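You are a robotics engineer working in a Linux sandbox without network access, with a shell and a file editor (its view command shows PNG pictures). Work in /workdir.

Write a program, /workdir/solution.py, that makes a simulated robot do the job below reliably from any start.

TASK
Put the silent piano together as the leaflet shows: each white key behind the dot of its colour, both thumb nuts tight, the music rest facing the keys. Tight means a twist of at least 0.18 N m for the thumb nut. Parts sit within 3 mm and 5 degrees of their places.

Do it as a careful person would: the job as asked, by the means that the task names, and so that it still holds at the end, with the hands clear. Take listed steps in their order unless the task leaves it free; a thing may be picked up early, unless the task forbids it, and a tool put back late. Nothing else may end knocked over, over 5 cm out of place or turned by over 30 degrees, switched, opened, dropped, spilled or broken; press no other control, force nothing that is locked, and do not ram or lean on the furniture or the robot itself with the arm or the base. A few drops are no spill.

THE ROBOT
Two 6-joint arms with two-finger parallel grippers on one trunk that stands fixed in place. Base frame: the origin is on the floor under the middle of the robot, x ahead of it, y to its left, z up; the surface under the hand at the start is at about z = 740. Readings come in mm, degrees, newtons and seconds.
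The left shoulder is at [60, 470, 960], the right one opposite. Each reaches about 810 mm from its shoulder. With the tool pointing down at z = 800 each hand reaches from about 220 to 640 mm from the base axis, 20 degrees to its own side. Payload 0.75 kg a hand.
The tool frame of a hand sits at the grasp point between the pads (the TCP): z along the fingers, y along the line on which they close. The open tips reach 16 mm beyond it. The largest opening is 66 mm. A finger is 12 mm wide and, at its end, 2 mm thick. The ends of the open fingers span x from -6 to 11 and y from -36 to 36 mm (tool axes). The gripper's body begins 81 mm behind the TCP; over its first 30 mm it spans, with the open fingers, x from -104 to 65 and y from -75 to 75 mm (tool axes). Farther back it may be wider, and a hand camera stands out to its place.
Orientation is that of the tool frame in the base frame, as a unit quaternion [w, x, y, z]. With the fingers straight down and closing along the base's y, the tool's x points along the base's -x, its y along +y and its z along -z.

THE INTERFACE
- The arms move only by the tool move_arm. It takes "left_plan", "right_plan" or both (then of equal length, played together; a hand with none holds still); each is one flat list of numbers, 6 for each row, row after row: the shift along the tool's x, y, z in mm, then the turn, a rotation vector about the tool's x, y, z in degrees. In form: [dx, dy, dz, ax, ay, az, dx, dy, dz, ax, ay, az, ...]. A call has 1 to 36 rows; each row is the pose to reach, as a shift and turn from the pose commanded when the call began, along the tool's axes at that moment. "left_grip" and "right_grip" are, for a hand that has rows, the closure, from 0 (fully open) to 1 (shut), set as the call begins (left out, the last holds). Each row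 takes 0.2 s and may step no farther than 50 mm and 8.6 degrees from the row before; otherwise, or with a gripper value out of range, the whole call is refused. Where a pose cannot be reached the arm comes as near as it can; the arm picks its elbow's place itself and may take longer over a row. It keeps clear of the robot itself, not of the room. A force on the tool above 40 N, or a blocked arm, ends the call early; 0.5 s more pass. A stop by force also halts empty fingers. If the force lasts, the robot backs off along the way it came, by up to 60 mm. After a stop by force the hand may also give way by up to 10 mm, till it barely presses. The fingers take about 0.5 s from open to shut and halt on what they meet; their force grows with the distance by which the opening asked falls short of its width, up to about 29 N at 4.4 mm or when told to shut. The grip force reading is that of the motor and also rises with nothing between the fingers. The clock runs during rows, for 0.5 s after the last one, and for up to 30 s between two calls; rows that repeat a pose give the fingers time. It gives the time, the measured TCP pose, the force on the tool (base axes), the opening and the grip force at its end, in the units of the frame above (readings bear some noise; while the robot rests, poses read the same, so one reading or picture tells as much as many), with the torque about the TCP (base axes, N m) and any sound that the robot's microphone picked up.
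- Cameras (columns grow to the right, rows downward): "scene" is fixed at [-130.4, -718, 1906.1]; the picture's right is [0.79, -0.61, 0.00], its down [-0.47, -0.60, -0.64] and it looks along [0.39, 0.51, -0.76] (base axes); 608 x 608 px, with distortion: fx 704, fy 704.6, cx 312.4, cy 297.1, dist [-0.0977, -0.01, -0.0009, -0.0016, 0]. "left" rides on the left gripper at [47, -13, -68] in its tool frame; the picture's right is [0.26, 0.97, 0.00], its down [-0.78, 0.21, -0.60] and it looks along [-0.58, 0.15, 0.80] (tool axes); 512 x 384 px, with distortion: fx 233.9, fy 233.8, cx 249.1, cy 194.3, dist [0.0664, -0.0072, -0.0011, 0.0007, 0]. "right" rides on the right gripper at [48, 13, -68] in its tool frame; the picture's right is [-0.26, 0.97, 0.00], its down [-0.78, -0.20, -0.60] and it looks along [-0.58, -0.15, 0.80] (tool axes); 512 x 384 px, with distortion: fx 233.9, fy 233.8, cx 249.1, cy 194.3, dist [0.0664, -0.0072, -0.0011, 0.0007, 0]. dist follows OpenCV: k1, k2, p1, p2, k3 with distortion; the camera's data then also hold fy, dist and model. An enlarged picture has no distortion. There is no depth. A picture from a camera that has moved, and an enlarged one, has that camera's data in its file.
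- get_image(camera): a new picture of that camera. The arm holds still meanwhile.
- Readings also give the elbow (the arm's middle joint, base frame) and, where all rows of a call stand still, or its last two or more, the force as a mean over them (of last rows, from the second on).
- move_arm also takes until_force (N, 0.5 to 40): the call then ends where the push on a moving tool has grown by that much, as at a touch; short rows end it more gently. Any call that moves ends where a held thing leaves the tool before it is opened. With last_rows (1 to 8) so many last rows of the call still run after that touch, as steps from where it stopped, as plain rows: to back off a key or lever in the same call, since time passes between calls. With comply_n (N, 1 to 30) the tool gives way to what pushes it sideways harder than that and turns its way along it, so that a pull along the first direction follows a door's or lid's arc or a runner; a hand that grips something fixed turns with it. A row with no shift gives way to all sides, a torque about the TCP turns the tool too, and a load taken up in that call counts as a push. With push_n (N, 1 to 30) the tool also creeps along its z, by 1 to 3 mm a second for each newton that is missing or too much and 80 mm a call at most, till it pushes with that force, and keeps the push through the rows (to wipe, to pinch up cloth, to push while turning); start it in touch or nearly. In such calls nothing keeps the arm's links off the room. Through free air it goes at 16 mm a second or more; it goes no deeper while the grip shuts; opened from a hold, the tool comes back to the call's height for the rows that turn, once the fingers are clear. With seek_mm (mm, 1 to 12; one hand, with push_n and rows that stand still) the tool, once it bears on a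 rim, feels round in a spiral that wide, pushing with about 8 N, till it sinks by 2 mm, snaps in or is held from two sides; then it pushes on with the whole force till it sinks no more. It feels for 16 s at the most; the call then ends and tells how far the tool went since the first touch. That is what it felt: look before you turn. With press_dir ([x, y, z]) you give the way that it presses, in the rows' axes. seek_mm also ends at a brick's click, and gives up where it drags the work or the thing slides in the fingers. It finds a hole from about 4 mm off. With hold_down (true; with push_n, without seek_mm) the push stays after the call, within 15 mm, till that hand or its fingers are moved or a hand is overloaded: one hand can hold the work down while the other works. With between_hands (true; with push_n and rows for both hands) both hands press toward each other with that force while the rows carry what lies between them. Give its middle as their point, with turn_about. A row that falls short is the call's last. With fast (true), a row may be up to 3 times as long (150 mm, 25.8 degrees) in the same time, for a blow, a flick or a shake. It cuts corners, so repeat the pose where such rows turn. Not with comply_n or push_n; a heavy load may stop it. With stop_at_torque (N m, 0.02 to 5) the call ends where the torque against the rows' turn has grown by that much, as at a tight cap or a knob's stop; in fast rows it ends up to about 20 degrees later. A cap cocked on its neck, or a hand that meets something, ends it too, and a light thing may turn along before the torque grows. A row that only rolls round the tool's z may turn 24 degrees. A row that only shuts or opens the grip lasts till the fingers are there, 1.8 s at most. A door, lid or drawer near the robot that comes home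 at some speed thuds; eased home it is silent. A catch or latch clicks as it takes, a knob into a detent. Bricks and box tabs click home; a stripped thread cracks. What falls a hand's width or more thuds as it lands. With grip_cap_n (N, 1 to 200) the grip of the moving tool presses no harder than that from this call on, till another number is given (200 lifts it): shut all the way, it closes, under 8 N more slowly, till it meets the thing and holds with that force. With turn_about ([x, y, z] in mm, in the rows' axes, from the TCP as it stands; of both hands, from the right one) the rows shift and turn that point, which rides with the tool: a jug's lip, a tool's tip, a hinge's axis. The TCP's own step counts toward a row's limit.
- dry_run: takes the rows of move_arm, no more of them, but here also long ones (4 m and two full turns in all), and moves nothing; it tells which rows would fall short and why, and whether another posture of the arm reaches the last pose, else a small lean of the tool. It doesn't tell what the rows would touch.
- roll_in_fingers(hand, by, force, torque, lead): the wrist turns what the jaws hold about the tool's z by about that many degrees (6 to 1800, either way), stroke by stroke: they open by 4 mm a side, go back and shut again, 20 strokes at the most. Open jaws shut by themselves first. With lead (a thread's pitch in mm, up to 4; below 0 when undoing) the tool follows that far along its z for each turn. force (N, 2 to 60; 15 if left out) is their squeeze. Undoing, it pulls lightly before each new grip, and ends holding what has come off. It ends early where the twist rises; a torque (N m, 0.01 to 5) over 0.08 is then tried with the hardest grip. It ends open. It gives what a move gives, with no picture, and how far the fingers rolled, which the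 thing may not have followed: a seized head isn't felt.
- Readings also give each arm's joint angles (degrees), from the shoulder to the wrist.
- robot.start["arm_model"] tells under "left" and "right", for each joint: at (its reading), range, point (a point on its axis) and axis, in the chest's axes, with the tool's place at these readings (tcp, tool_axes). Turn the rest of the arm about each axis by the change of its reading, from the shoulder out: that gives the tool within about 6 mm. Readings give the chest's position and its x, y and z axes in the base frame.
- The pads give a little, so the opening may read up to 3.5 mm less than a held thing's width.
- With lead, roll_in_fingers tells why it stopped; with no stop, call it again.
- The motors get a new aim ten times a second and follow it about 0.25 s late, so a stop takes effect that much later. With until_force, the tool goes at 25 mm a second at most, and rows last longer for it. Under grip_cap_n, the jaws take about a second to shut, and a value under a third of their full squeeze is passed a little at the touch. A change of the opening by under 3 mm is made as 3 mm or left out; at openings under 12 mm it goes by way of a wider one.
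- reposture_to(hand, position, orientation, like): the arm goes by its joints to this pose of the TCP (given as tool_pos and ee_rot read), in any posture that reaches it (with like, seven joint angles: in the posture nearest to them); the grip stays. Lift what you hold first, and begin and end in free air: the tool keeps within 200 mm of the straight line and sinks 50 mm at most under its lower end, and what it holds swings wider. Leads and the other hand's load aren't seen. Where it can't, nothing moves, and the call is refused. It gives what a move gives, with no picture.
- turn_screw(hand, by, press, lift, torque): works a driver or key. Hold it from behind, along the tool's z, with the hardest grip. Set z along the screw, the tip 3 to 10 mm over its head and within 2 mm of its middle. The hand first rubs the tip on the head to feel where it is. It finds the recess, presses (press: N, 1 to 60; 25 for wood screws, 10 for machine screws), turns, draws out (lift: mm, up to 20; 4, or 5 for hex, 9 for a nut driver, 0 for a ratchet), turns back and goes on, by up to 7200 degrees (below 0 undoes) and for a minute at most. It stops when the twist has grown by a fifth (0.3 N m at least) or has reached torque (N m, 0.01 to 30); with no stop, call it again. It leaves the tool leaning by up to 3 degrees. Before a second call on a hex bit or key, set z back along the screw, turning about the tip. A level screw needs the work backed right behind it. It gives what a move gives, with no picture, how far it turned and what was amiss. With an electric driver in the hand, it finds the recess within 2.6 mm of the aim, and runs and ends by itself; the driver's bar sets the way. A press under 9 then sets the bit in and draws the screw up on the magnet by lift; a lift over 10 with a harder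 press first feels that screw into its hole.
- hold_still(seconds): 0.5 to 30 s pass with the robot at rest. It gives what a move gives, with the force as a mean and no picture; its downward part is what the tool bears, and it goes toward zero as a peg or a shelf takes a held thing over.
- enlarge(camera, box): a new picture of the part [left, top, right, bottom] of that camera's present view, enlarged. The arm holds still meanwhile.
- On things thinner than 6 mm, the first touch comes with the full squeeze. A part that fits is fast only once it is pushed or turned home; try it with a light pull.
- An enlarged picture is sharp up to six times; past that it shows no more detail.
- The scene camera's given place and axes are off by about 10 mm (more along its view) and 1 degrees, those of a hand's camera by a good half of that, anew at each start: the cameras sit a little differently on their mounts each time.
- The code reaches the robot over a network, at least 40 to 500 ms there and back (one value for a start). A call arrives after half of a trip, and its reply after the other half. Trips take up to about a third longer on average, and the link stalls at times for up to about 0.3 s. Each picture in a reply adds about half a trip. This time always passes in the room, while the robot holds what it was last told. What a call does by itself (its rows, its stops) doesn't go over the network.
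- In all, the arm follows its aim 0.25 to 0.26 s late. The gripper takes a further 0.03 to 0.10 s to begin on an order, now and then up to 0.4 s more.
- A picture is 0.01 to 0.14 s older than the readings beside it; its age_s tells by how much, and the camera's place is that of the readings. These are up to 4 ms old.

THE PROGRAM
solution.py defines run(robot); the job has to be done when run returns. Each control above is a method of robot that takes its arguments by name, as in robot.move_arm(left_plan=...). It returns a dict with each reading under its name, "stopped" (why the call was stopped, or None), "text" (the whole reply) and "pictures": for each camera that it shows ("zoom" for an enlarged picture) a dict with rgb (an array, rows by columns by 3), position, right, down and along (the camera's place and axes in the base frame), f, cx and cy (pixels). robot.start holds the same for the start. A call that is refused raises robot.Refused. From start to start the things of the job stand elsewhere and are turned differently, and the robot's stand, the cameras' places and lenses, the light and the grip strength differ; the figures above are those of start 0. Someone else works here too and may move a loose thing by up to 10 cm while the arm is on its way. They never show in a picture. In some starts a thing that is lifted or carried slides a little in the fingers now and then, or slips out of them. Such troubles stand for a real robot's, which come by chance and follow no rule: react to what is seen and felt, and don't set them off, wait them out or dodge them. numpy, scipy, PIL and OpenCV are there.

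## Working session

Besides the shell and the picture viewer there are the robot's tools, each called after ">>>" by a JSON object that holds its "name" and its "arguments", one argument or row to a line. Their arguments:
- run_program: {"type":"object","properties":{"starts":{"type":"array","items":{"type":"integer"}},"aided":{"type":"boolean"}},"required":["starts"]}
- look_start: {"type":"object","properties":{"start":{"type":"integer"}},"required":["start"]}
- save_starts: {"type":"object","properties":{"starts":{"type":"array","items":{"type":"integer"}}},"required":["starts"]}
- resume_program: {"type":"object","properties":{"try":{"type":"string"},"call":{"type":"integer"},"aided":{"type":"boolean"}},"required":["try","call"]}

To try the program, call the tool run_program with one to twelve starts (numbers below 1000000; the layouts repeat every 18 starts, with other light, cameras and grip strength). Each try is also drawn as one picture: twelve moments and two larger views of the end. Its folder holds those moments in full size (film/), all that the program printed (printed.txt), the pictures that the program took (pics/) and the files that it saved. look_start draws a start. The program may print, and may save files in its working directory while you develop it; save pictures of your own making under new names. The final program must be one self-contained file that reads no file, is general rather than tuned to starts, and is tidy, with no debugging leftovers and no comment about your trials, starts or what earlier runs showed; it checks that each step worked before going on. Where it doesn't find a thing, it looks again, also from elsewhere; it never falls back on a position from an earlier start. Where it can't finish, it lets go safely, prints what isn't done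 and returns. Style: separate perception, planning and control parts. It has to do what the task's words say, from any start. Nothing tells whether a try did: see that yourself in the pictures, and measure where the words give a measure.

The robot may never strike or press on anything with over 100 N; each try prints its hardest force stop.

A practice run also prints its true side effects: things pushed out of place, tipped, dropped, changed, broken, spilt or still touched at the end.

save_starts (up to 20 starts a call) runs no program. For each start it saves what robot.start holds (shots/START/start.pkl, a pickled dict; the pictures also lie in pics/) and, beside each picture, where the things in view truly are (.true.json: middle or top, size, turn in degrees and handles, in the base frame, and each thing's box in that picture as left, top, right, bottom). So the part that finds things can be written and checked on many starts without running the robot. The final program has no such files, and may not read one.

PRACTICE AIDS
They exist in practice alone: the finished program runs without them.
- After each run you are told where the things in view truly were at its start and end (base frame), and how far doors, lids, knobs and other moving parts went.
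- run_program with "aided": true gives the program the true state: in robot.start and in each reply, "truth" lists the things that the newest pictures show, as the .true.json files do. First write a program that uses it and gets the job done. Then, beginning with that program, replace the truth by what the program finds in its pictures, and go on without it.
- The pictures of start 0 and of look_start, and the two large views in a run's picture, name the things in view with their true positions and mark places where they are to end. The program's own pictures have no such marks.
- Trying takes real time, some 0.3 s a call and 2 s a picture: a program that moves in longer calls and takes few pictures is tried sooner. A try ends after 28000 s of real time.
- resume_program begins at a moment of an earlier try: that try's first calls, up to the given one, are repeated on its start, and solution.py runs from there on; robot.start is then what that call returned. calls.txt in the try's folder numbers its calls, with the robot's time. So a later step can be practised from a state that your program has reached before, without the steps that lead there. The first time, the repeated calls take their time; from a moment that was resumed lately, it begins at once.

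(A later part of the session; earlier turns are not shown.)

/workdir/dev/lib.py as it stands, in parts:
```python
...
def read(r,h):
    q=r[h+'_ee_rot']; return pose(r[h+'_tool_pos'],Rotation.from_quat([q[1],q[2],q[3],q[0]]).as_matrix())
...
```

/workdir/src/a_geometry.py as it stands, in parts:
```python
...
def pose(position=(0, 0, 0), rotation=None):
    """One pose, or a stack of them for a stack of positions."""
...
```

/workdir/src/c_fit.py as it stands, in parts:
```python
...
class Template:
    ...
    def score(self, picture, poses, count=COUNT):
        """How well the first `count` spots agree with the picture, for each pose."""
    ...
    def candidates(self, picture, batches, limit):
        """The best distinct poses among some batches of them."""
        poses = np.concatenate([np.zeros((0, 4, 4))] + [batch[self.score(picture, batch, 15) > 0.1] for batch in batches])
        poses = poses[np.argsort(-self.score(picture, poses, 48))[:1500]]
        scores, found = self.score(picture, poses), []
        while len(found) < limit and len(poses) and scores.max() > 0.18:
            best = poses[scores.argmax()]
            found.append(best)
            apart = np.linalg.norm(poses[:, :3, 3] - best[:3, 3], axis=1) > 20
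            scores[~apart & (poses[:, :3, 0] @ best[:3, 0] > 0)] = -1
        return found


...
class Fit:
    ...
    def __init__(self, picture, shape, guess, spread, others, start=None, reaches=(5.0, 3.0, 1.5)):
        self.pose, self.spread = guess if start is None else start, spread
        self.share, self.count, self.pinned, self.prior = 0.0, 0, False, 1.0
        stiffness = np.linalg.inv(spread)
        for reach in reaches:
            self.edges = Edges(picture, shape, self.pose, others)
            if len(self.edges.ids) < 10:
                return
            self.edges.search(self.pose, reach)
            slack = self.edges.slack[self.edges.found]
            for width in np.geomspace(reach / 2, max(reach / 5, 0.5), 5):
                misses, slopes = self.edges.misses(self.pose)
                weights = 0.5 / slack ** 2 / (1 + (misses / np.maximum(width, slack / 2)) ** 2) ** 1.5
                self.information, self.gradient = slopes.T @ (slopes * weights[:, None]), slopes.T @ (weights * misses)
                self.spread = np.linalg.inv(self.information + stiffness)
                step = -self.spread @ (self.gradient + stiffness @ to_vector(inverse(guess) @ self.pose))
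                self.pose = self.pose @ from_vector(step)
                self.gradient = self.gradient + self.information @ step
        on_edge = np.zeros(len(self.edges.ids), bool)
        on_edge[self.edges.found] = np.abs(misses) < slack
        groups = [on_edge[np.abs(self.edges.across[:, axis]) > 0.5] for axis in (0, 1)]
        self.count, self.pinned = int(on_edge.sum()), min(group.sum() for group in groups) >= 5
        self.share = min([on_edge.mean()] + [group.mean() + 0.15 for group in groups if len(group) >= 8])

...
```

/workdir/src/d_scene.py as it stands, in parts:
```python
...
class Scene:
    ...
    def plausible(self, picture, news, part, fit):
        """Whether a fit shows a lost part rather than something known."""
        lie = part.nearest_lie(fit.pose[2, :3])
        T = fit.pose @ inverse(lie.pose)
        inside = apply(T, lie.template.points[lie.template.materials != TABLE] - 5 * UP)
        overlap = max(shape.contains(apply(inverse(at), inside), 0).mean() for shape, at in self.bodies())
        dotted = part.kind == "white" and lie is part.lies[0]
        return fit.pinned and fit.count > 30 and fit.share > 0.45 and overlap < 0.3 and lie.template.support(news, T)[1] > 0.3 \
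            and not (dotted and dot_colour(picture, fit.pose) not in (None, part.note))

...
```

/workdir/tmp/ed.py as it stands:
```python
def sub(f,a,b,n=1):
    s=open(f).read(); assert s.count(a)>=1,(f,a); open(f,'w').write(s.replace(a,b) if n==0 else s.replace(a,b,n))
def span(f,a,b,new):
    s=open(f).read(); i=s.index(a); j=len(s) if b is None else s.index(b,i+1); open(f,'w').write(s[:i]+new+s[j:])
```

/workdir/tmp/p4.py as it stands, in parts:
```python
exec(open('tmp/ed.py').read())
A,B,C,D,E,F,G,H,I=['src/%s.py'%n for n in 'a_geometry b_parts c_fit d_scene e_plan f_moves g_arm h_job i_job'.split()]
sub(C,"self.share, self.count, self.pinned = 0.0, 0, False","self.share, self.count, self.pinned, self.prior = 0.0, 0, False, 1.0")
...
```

View /workdir/tmp/v.png

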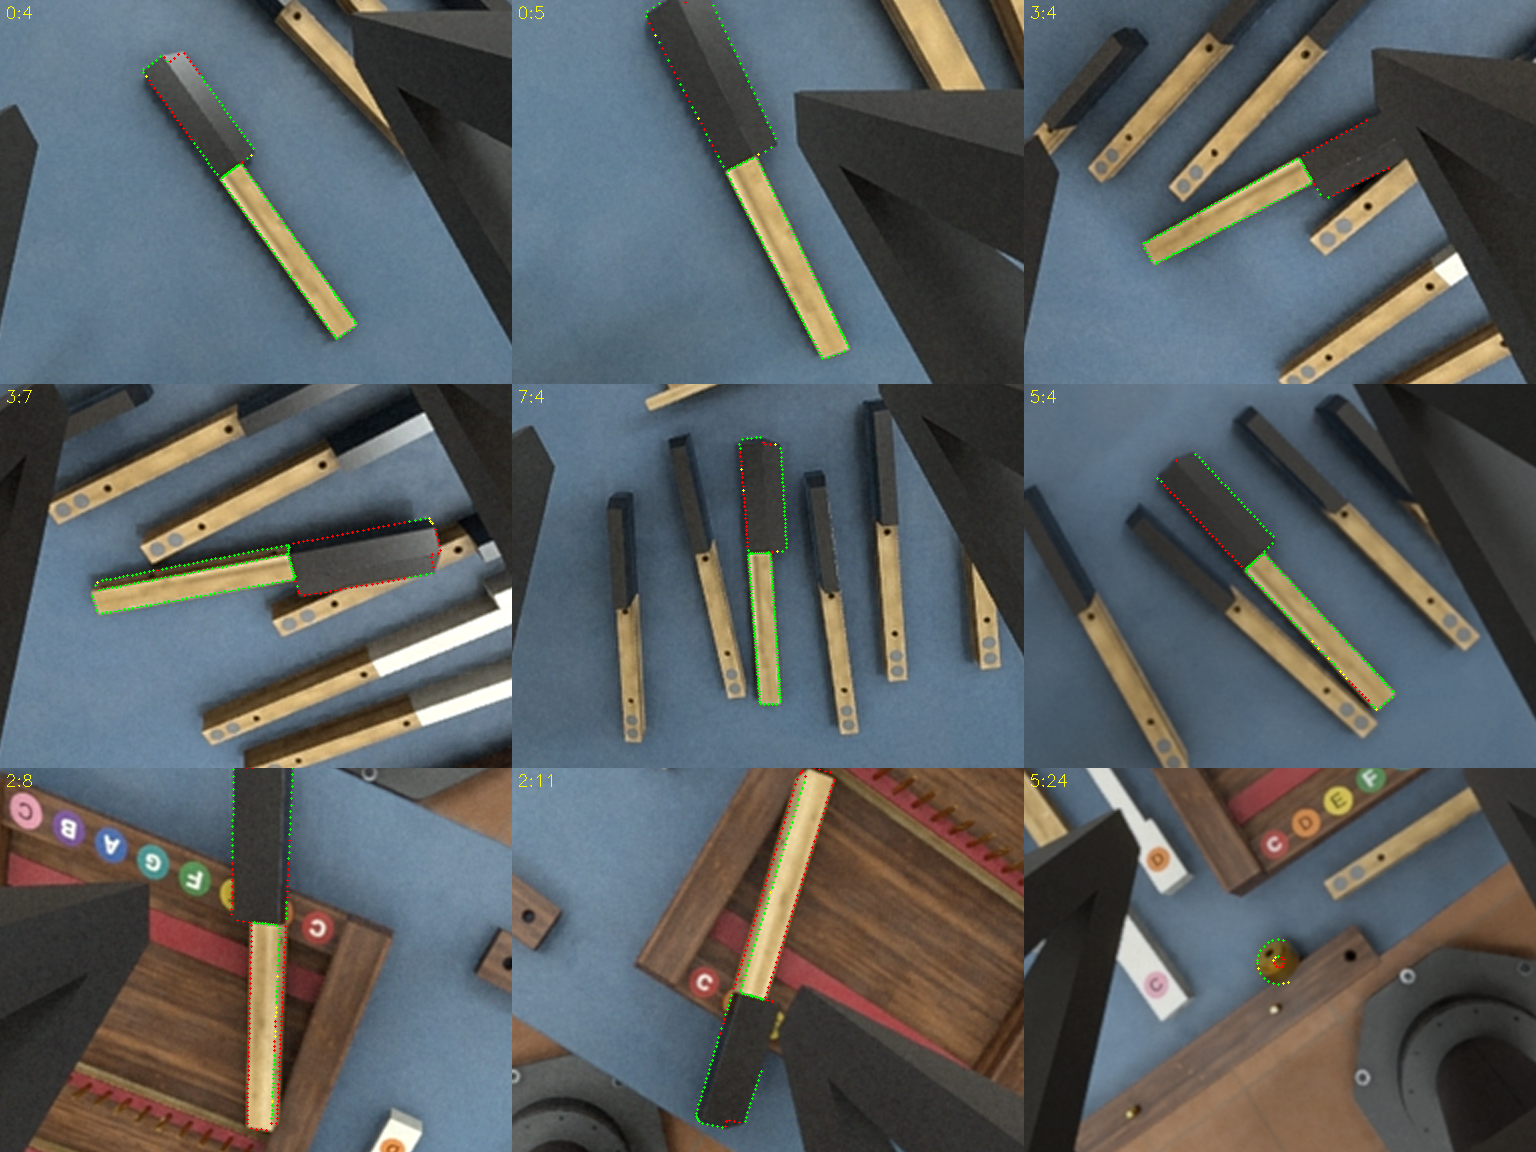

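```bash
cd /workdir; cat > tmp/p5.py <<'EOF'
exec(open('tmp/ed.py').read())
A,B,C,D,E,F,G,H,I=['src/%s.py'%n for n in 'a_geometry b_parts c_fit d_scene e_plan f_moves g_arm h_job i_job'.split()]
sub(C,"> 0.5] for axis in (0, 1)]","> 0.5] for axis in np.argsort(np.abs(self.pose[2, :3]))[:2]]")
span(C,"        poses = np.concatenate([np.zeros((0, 4, 4))] + [batch","        scores, found =",'''        def best(poses):
            return poses[np.argsort(-self.score(picture, poses, 48))[:1500]]

        poses = np.zeros((0, 4, 4))
        for batch in batches:
            poses = np.concatenate([poses if len(poses) < 5000 else best(poses), batch[self.score(picture, batch, 15) > 0.1]])
        poses = best(poses)
''')
sub(D,"fit.pinned and fit.count > 30 and fit.share > 0.45","fit.pinned and fit.count > 18 and fit.share > 0.45")
EOF
python3 tmp/p5.py; python3 tmp/f4.py 4:4 4:5 7:11:rail 7:12:rail 7:13:rail 9:16 9:17 11:6 2:27:black | cut -c1-170; for s in 1 11; do grep -A22 "DROP black key bed" runs/015_start$s/notes.txt | grep -v "ease\|grip" | cut -c1-200 | sed 's/array//g; s/  */ /g'; done
```

```text
4:4 black key 5.4s FOUND [ 516. -518.  746.] [-1. -0. -0.]
    84 0.93 True ov 0.00 news 0.12 raw 0.70 [1. 1.] [ 504. -422.  764.] [-0.  -0.1  1. ]
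4:5 black key 5.2s FOUND [ 515. -518.  746.] [-1.  0. -0.]
    136 0.76 True ov 0.00 news 0.94 raw 0.94 [1. 1.] [ 515. -518.  746.] [-1.  0. -0.]
7:11:rail key rail 7.6s none
    100 0.96 False ov 0.00 news 0.71 raw 0.93 [0.82] [464. 228. 779.] [ 0.1 -0.8 -0.6]
7:12:rail key rail 6.8s none
    33 0.70 False ov 0.23 news -0.87 raw -0.87 [0.72] [ 602. -122.  760.] [-0.  -0.7 -0.7]
7:13:rail key rail 7.3s none
    41 0.65 True ov 0.53 news -0.15 raw -0.15 [0.47] [ 408. -326.  740.] [ 0. -0.  1.]
9:16 thumb nut 1.4s FOUND [ 428. -121.  759.] [-0.3  0.   1. ]
    28 0.85 True ov 0.00 news 0.75 raw 0.75 [1.] [ 428. -121.  759.] [-0.3  0.   1. ]
9:17 thumb nut 1.4s FOUND [ 432. -119.  754.] [ 0.  -0.1  1. ]
    27 1.00 True ov 0.00 news 0.81 raw 0.81 [1.] [ 432. -119.  754.] [ 0.  -0.1  1. ]
[28 77] DROP black key bed [ 407.4 -139.18 791.4 ]
[32 83] find_again black key pic 8 (([ 404., -138., 766.]), ([0.01, 0.09, 1. ])) 55/0.57 47/0.15 119/0.81 87/0.55 21/1.00 22/1.00 53/0.35 52/0.34 69/0.58 57/0.15 109/0.76 74/0.15 43/0.65
[32 83] look right pic 8 doubt 5.00 missing []
[32 83] FETCH black key right 0,-62,15/18 yaw-90 rescue[0. 0. 1.] cost 0.1 at [ 404.48 -138.31] 
[34 97] confirm black key pic 9 [-0.59 0.54 -0.77 -0.14 0. -0.05] 92/0.69 62/0.33 59/0.54 47/0.48 84/0.70
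[38 103] hold pic 10 [-0. -0. 0. -0. 0. 0.] 9/0.35 9/0.35 9/0.35 9/0.35 9/0.35 9/0.35 9/0.35 8/0.15 9/0.35
[38 103] SET DOWN black key [ 355. -140.]
[43 116] TROUBLE in confirm the black key isn't where it was
[43 116] TROUBLE the black key isn't where it was
[46 121] find_again black key pic 12 None 22/0.49 31/0.15 22/0.50 26/0.41 28/0.43 28/0.65 23/0.52 0/0.00 0/0.00 22/0.49 96/0.98 44/0.47 68/0.31 138/0.84 49/0.15 43/0.15 7/0.12 1/0.01 54/1.00 36/0.32
[46 121] look right pic 12 doubt 5.00 missing ['black']
[48 131] find_again black key pic 13 (([ 356., -139., 740.]), ([-0., -0., 1.])) 85/1.00 65/0.65 63/0.15 104/0.20 61/1.00 43/0.25 12/0.15 18/0.15 79/0.90 66/0.15 65/0.22 74/0.49 74/0.64 3
[48 131] look right pic 13 doubt 5.00 missing []
[48 131] RESULT ok [(26, 5), "black key isn't where it was", (0, 0)]
[48 131] FETCH music rest right 0,13,67/15 yaw0 cost 0.0 at [ 359.53 -496.18] 
[51 144] confirm music rest pic 14 [-0.56 -0.94 0.02 -0.07 0. -0.65] 132/0.99
[27 54] DROP black key bed [ 469.68 -101.46 801.5 ]
[31 61] find_again black key pic 7 None 46/0.28 30/0.15 0/0.00 71/0.15 53/0.15 0/0.00 56/0.44 35/0.20 0/0.00 0/0.00 68/0.21 65/0.19 1/0.06
[31 61] find_again black key pic 7 None 46/0.28 30/0.15 137/0.45 125/0.30 71/0.15 53/0.15 80/0.35 70/0.39 56/0.44 35/0.20 91/0.46 90/0.24 68/0.21 65/0.19 97/0.33 97/0.22 135/0.43 75/0.36 93/0.49 92/
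[31 61] look right pic 7 doubt 5.00 missing ['black', 'black']
[33 76] find_again black key pic 8 None 98/0.52 109/0.89 26/0.16 149/0.75 79/0.59 3/0.02 109/0.52 81/0.37 96/0.85 8/0.05 37/0.18 36/0.15 83/0.73 13/0.13 120/0.61 17/0.14 108/0.88 108/0.88 98/0.55 79
[33 76] find_again black key pic 8 None 98/0.52 109/0.89 124/0.99 82/0.28 79/0.59 3/0.02 23/0.15 24/0.15 96/0.85 8/0.05 32/0.20 26/0.16 83/0.73 13/0.13 8/0.07 25/0.16 125/0.99 55/0.41 68/0.59 117/0.
[33 76] look right pic 8 doubt 5.00 missing ['black', 'black']
[35 90] find_again black key pic 9 (([ 403., -542., 740.]), ([-0., 0., 1.])) 126/0.70 100/0.56 112/0.60 120/0.78 51/0.69 40/0.40 63/0.43 64/0.39 115/0.65 102/0.15 125/0.66 108/0.73 75/0
[35 90] find_again black key pic 9 None 
[35 90] look right pic 9 doubt 5.00 missing ['black']
[37 104] find_again black key pic 10 (([ 465., -101., 781.]), ([0.02, 0.33, 0.94])) 44/0.40 40/0.60 74/0.30 75/0.87 58/0.15 37/0.15 61/0.30 60/0.45 54/0.48 41/0.15 72/0.65 76/0.32 33/0.29
[37 104] look right pic 10 doubt 5.00 missing []
[37 104] FETCH black key right 0,-28,15/18 yaw-90 rescue[0. 0. 1.] cost 0.3 at [ 465.45 -100.99] 
[40 118] confirm black key pic 11 [ -0.39 7.8 17.38 2.38 177.64 -23.56] 94/0.30 72/0.15 123/0.60 42/0.15 105/0.38
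[40 118] TROUBLE in fetch the black key has moved
[40 118] TROUBLE the black key has moved
[41 120] FETCH black key right -0,22,10/18 yaw-90 rescue[ 0. -0. -1.] cost 0.9 at [ 463.65 -100.85] 
[43 124] confirm black key pic 12 [ 0.2 -6.64 21.81 0.07 -178.86 -3.08] 170/0.75 75/0.29 155/0.76 78/0.15 118/0.15
[43 124] TROUBLE in fetch the black key has moved
[43 124] TROUBLE the black key has moved
[44 126] FETCH black key right 0,-62,15/18 yaw-90 rescue[0. 0. 1.] cost 0.1 at [ 468.1 -103.17] 
[46 128] confirm black key pic 13 [ 0.25 4.42 -2.83 -0.58 1.12 -0.07] 155/0.93 91/0.15 137/0.58 52/0.15 147/0.50Traceback (most recent call last):
  File "/workdir/tmp/f4.py", line 6, in <module>
    P=[q for q in sc.missing() if q.last_pose is not None and (not nm or q.kind==nm[0])][0]; t=time.time(); F=[]
      ~~~~~~~~~~~~~~~~~~~~~~~~~~~~~~~~~~~~~~~~~~~~~~~~~~~~~~~~~~~~~~~~~~~~~~~~~~~~~~~~~~^^^
IndexError: list index out of range
```

View /workdir/tmp/v.png

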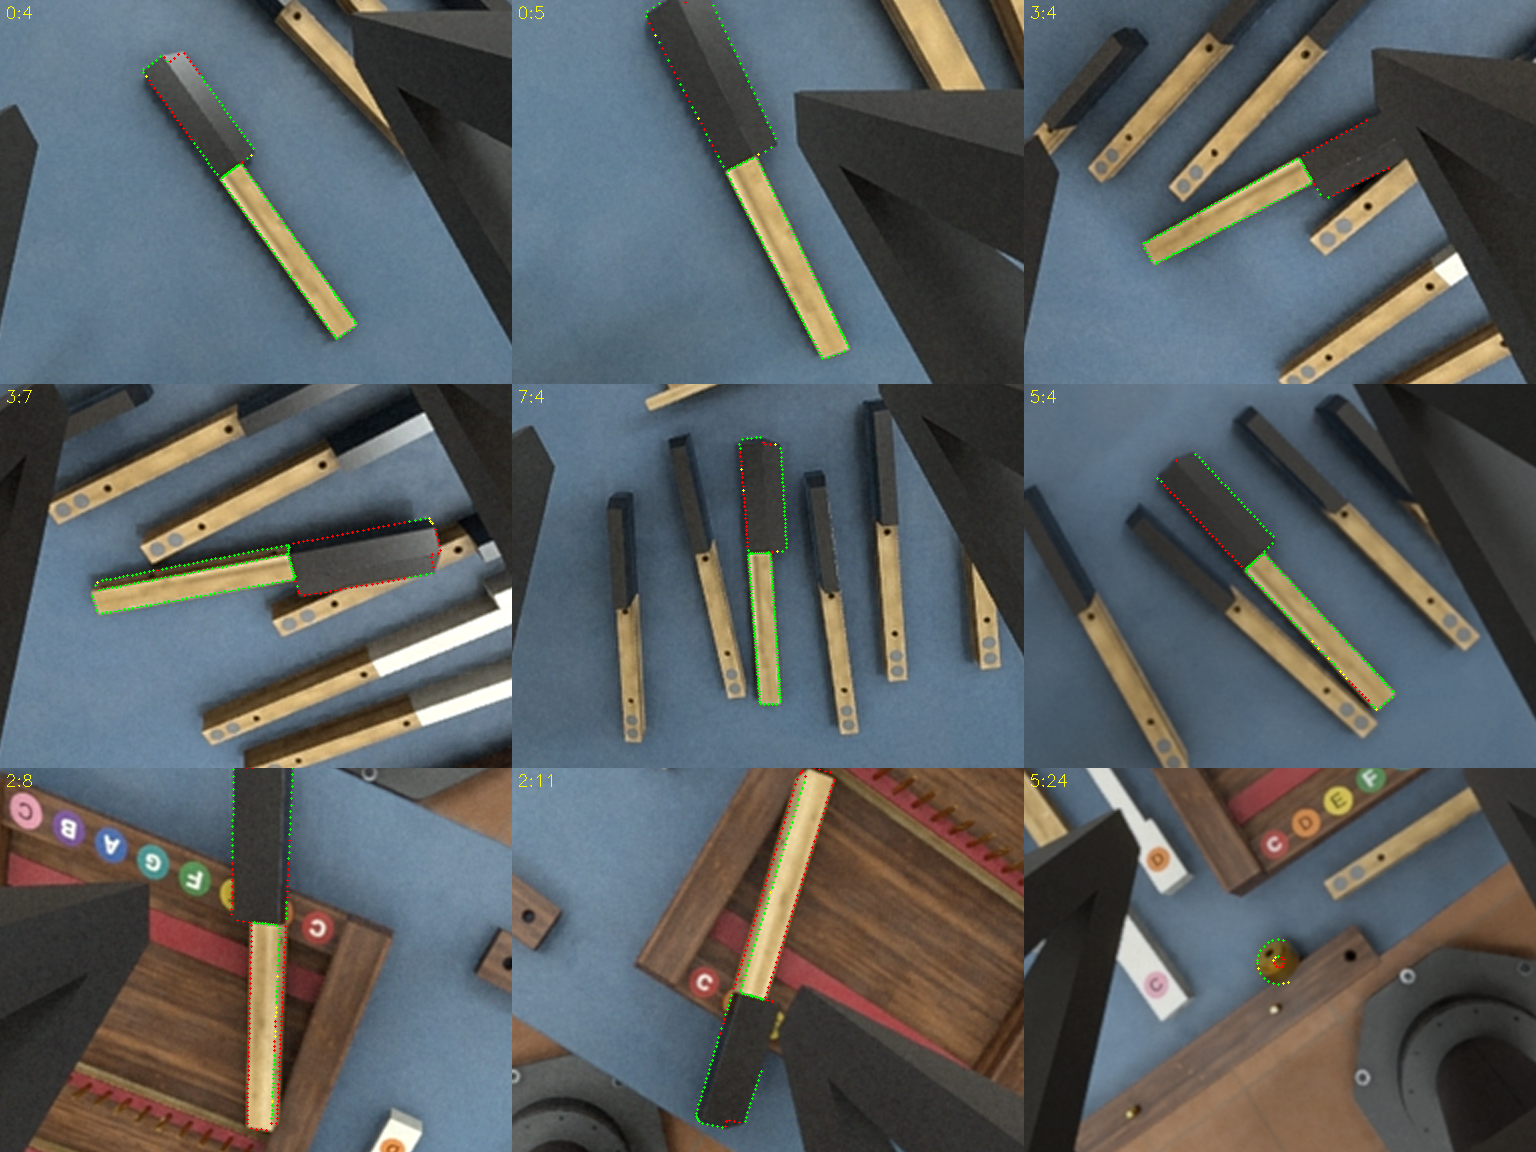

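```bash
cd /workdir; sed -n '/\[64 211\] look/,/\[96 307\]/p' runs/015_start2/notes.txt | cut -c1-210 | sed 's/array//g; s/  */ /g'; grep -A16 "HAND OVER" runs/015_start{5,9}/notes.txt -h | cut -c1-210 | sed 's/array//g; s/  */ /g'
```

```text
[64 211] look left pic 19 doubt 5.00 missing []
[64 211] FETCH pink key left -1,-65,8/18 yaw108 rescue[-1. 0. -0.] cost 0.7 at [579.75 360.79] 
[66 224] confirm pink key pic 20 [-3.3 0.95 -0.1 0.23 -0.02 -0.27] 85/0.18 106/0.97 83/0.15 171/0.98 173/0.97
[67 228] ease [-1.31 -0.23 -0.21 0.11 0.14 -0.19] dq [-0.1 -0.13 0.32 0.05 -0.03 0.07] [-1 1 1 1 -1 -1]
[68 230] grip 0.0 -> 14.0
[70 231] hold pic 21 [-0.52 0.28 0.02 -0.03 0.01 0.6 ] 51/0.98
[70 231] HAND OVER pink key
[73 243] hold pic 22 [ 0. 0. 0. -0. -0. -0.] 7/0.09 7/0.09 7/0.09 7/0.09 7/0.10 7/0.09 7/0.09 7/0.09 7/0.09
[76 252] offered pic 23 [ 3.84 -2.98 -1.52 -0.72 0.18 -0.85] 123/0.73 135/0.81
[77 255] ease [-3.42 0.27 -4.49 -0.12 0.38 0.73] dq [ 0.19 0.52 0.2 0.26 0.13 -0.78] [ 1 1 -1 1 -1 -1]
[78 258] ease [-1.27 0.43 -1.41 -0.01 0.44 0.16] dq [ 0.04 0.27 -0.08 0.12 0.3 -0.03] [ 1 1 -1 1 -1 -1]
[79 259] grip 0.0 -> 21.6
[80 260] grip 38.0 -> 38.0
[83 267] hold pic 24 [-0.28 -0.26 -1.52 -0.31 -0.05 0.75] 173/0.77 176/0.78 178/0.78 102/0.44 175/0.77 106/0.19 177/0.78 177/0.78 91/0.39
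[83 267] handed right 0,20,5/18 yaw-90 rescue[0. 0. 1.] [ 346.85 -113.4 836.53] [([ 1., -19., 129., -1., 72., -131.]), ([ 34., 24., 106., 49., 47., 17.])]
[83 267] SET DOWN pink key [ 459. -196.]
[87 282] grip 29.5 -> 29.6
[89 283] confirm pink key pic 25 [ 0.11 0.66 0.03 -0.05 -0. -0.24] 268/0.83 266/0.83 268/0.83 93/0.26 115/0.15 228/0.95 228/0.94 98/0.15 115/0.15 268/0.83
[89 283] FETCH black key left 1,22,8/18 yaw108 rescue[-1. 0. -0.] cost 0.7 at [370.14 71.15] 
[93 301] TROUBLE in confirm the black key isn't where it was
[93 301] TROUBLE the black key isn't where it was
[96 307] find_again black key pic 27 None 82/0.44 27/0.15 99/0.41 102/0.15 184/0.15 45/0.15 40/0.15 67/0.43 48/0.15 28/0.31 26/0.15 37/0.28 29/0.15 53/0.46 47/0.15 62/0.46 46/0.15 60/0.15 51/0.15 112/0.78 78/
[33 72] HAND OVER black key
[35 78] hold pic 11 [-0.28 0.19 -0.02 -0.06 0.01 0.02] 102/0.79 99/0.77 98/0.77 96/0.74 98/0.77 99/0.77 99/0.77 97/0.76 96/0.69
[38 85] offered pic 12 [ 0.77 -1.44 -0.52 0.32 0.1 0.11] 123/0.86 123/0.86
[39 88] ease [ 0.15 -0.88 0.96 -0.17 0.29 0.24] dq [ 0.01 0.06 -0.17 -0.26 0.01 -0.23] [-1 1 -1 1 -1 -1]
[40 89] grip 0.0 -> 11.4
[41 90] grip 49.0 -> 49.1
[44 96] hold pic 13 [-0.34 -0.29 1.15 -0.78 -0.05 -0.17] 44/0.58 42/0.55 41/0.54 42/0.55 42/0.55 42/0.55 42/0.55 41/0.55 42/0.55
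[44 96] handed left 0,55,5/18 yaw-90 rescue[0. 0. 1.] [ 285.9 -109.72 843.51] [([-52., 53., 57., -50., 58., -22.]), ([ 1., -19., 129., -2., 72., -12.])]
[44 96] SET DOWN black key [ 327.63 -119.97]
[47 104] grip 19.4 -> 19.6
[49 106] confirm black key pic 14 [-0.97 -0.16 -0.03 -0.02 -0.02 -0.36] 169/0.94
[49 106] RESULT ok [(14, 92), 'the black key has moved', (6, 90), (0, 0)]
[49 106] FETCH key rail left 0,0,4/12 yaw0 cost 0.0 at [346.17 291.15] 
[51 109] confirm key rail pic 15 [-0.17 -0.68 0.05 -0.04 -0.01 0.02] 141/0.99
[52 112] ease [-0.19 -0.02 0.54 -0.14 0.09 0.2 ] dq [ 0.08 -0.1 0.06 -0.27 0.09 0.09] [-1 1 1 -1 -1 1]
[53 113] grip 0.0 -> 27.3
[55 114] hold pic 16 [ 0.44 -0.24 0.37 -0.01 -0.1 -0.04] 149/1.00
--
[37 94] HAND OVER black key
[39 100] hold pic 10 [-0.01 -0.14 -0.23 0.01 -0.01 -0.05] 31/0.53 30/0.51 15/0.52 30/0.51 31/0.53 30/0.51 31/0.52 31/0.53 28/0.47
[43 115] offered pic 11 [ 1.69 -2.89 -3.76 0.8 1.58 -1.28] 61/0.33 111/0.85
[44 119] ease [ 0.64 0.72 0.09 0.23 0.32 -0.2 ] dq [-0.02 0.17 -0.19 0.3 0.1 0.15] [ 1 1 -1 1 -1 1]
[45 120] grip 0.0 -> 11.5
[46 122] grip 38.0 -> 38.2
[49 128] hold pic 12 [-0.11 -1.55 -0.16 -0.72 -0.03 -0.07] 28/0.85 33/1.00
[49 128] handed right 0,-62,15/18 yaw90 rescue[0. 0. 1.] [432.67 109.3 837.81] [([ -0., -19., 129., -1., 68., 150.]), ([ 49., 43., 88., 100., 36., 139.])]
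[49 128] SET DOWN black key [ 356.55 -118.15]
[52 137] grip 19.4 -> 19.3
[54 139] confirm black key pic 13 [-0.37 0.44 0.01 -0.02 0.01 0.09] 63/0.79 67/0.84 63/0.79 2/0.07 4/0.15 58/0.95 43/0.55 31/0.23 4/0.15 63/0.79
[54 139] RESULT ok [(46, 88), (0, 0)]
[54 139] FETCH thumb nut right 0,4,4/0 yaw90 cost 0.0 at [ 348.81 -379.84] 
[56 143] confirm thumb nut pic 14 [ 0.49 -0.27 0.09 -0. 0. 0. ] 53/1.00
[57 147] ease [ 1.23 0.54 0.32 0.21 -0.37 -0.02] dq [-0.03 -0.07 0.03 0.18 -0.37 -0.16] [-1 1 1 -1 -1 1]
[58 148] grip 0.0 -> 24.2
[60 150] hold pic 15 [-0. -0.29 0.28 -0.09 0. -0. ] 36/1.00
```

```bash
cd /workdir && ls && wc -l src/*.py && cat build.sh && ls runs 2>/dev/null | tail -3; ls tries 2>/dev/null | tail
```

```text
__pycache__
build.sh
cache
dev
pics
runs
shots
solution.py
src
start0
tmp
   202 src/a_geometry.py
   332 src/b_parts.py
   362 src/c_fit.py
   448 src/d_scene.py
   162 src/e_plan.py
   211 src/f_moves.py
   159 src/g_arm.py
   121 src/h_job.py
   448 src/i_job.py
  2445 total
#!/bin/sh
# ./build.sh [experiment]  -> solution.py
cd /workdir; cat src/*.py > solution.py
if [ -n "$1" ]; then cat dev/trace.py dev/$1.py >> solution.py; fi
python3 -m py_compile solution.py
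015_start5
015_start7
015_start9
```

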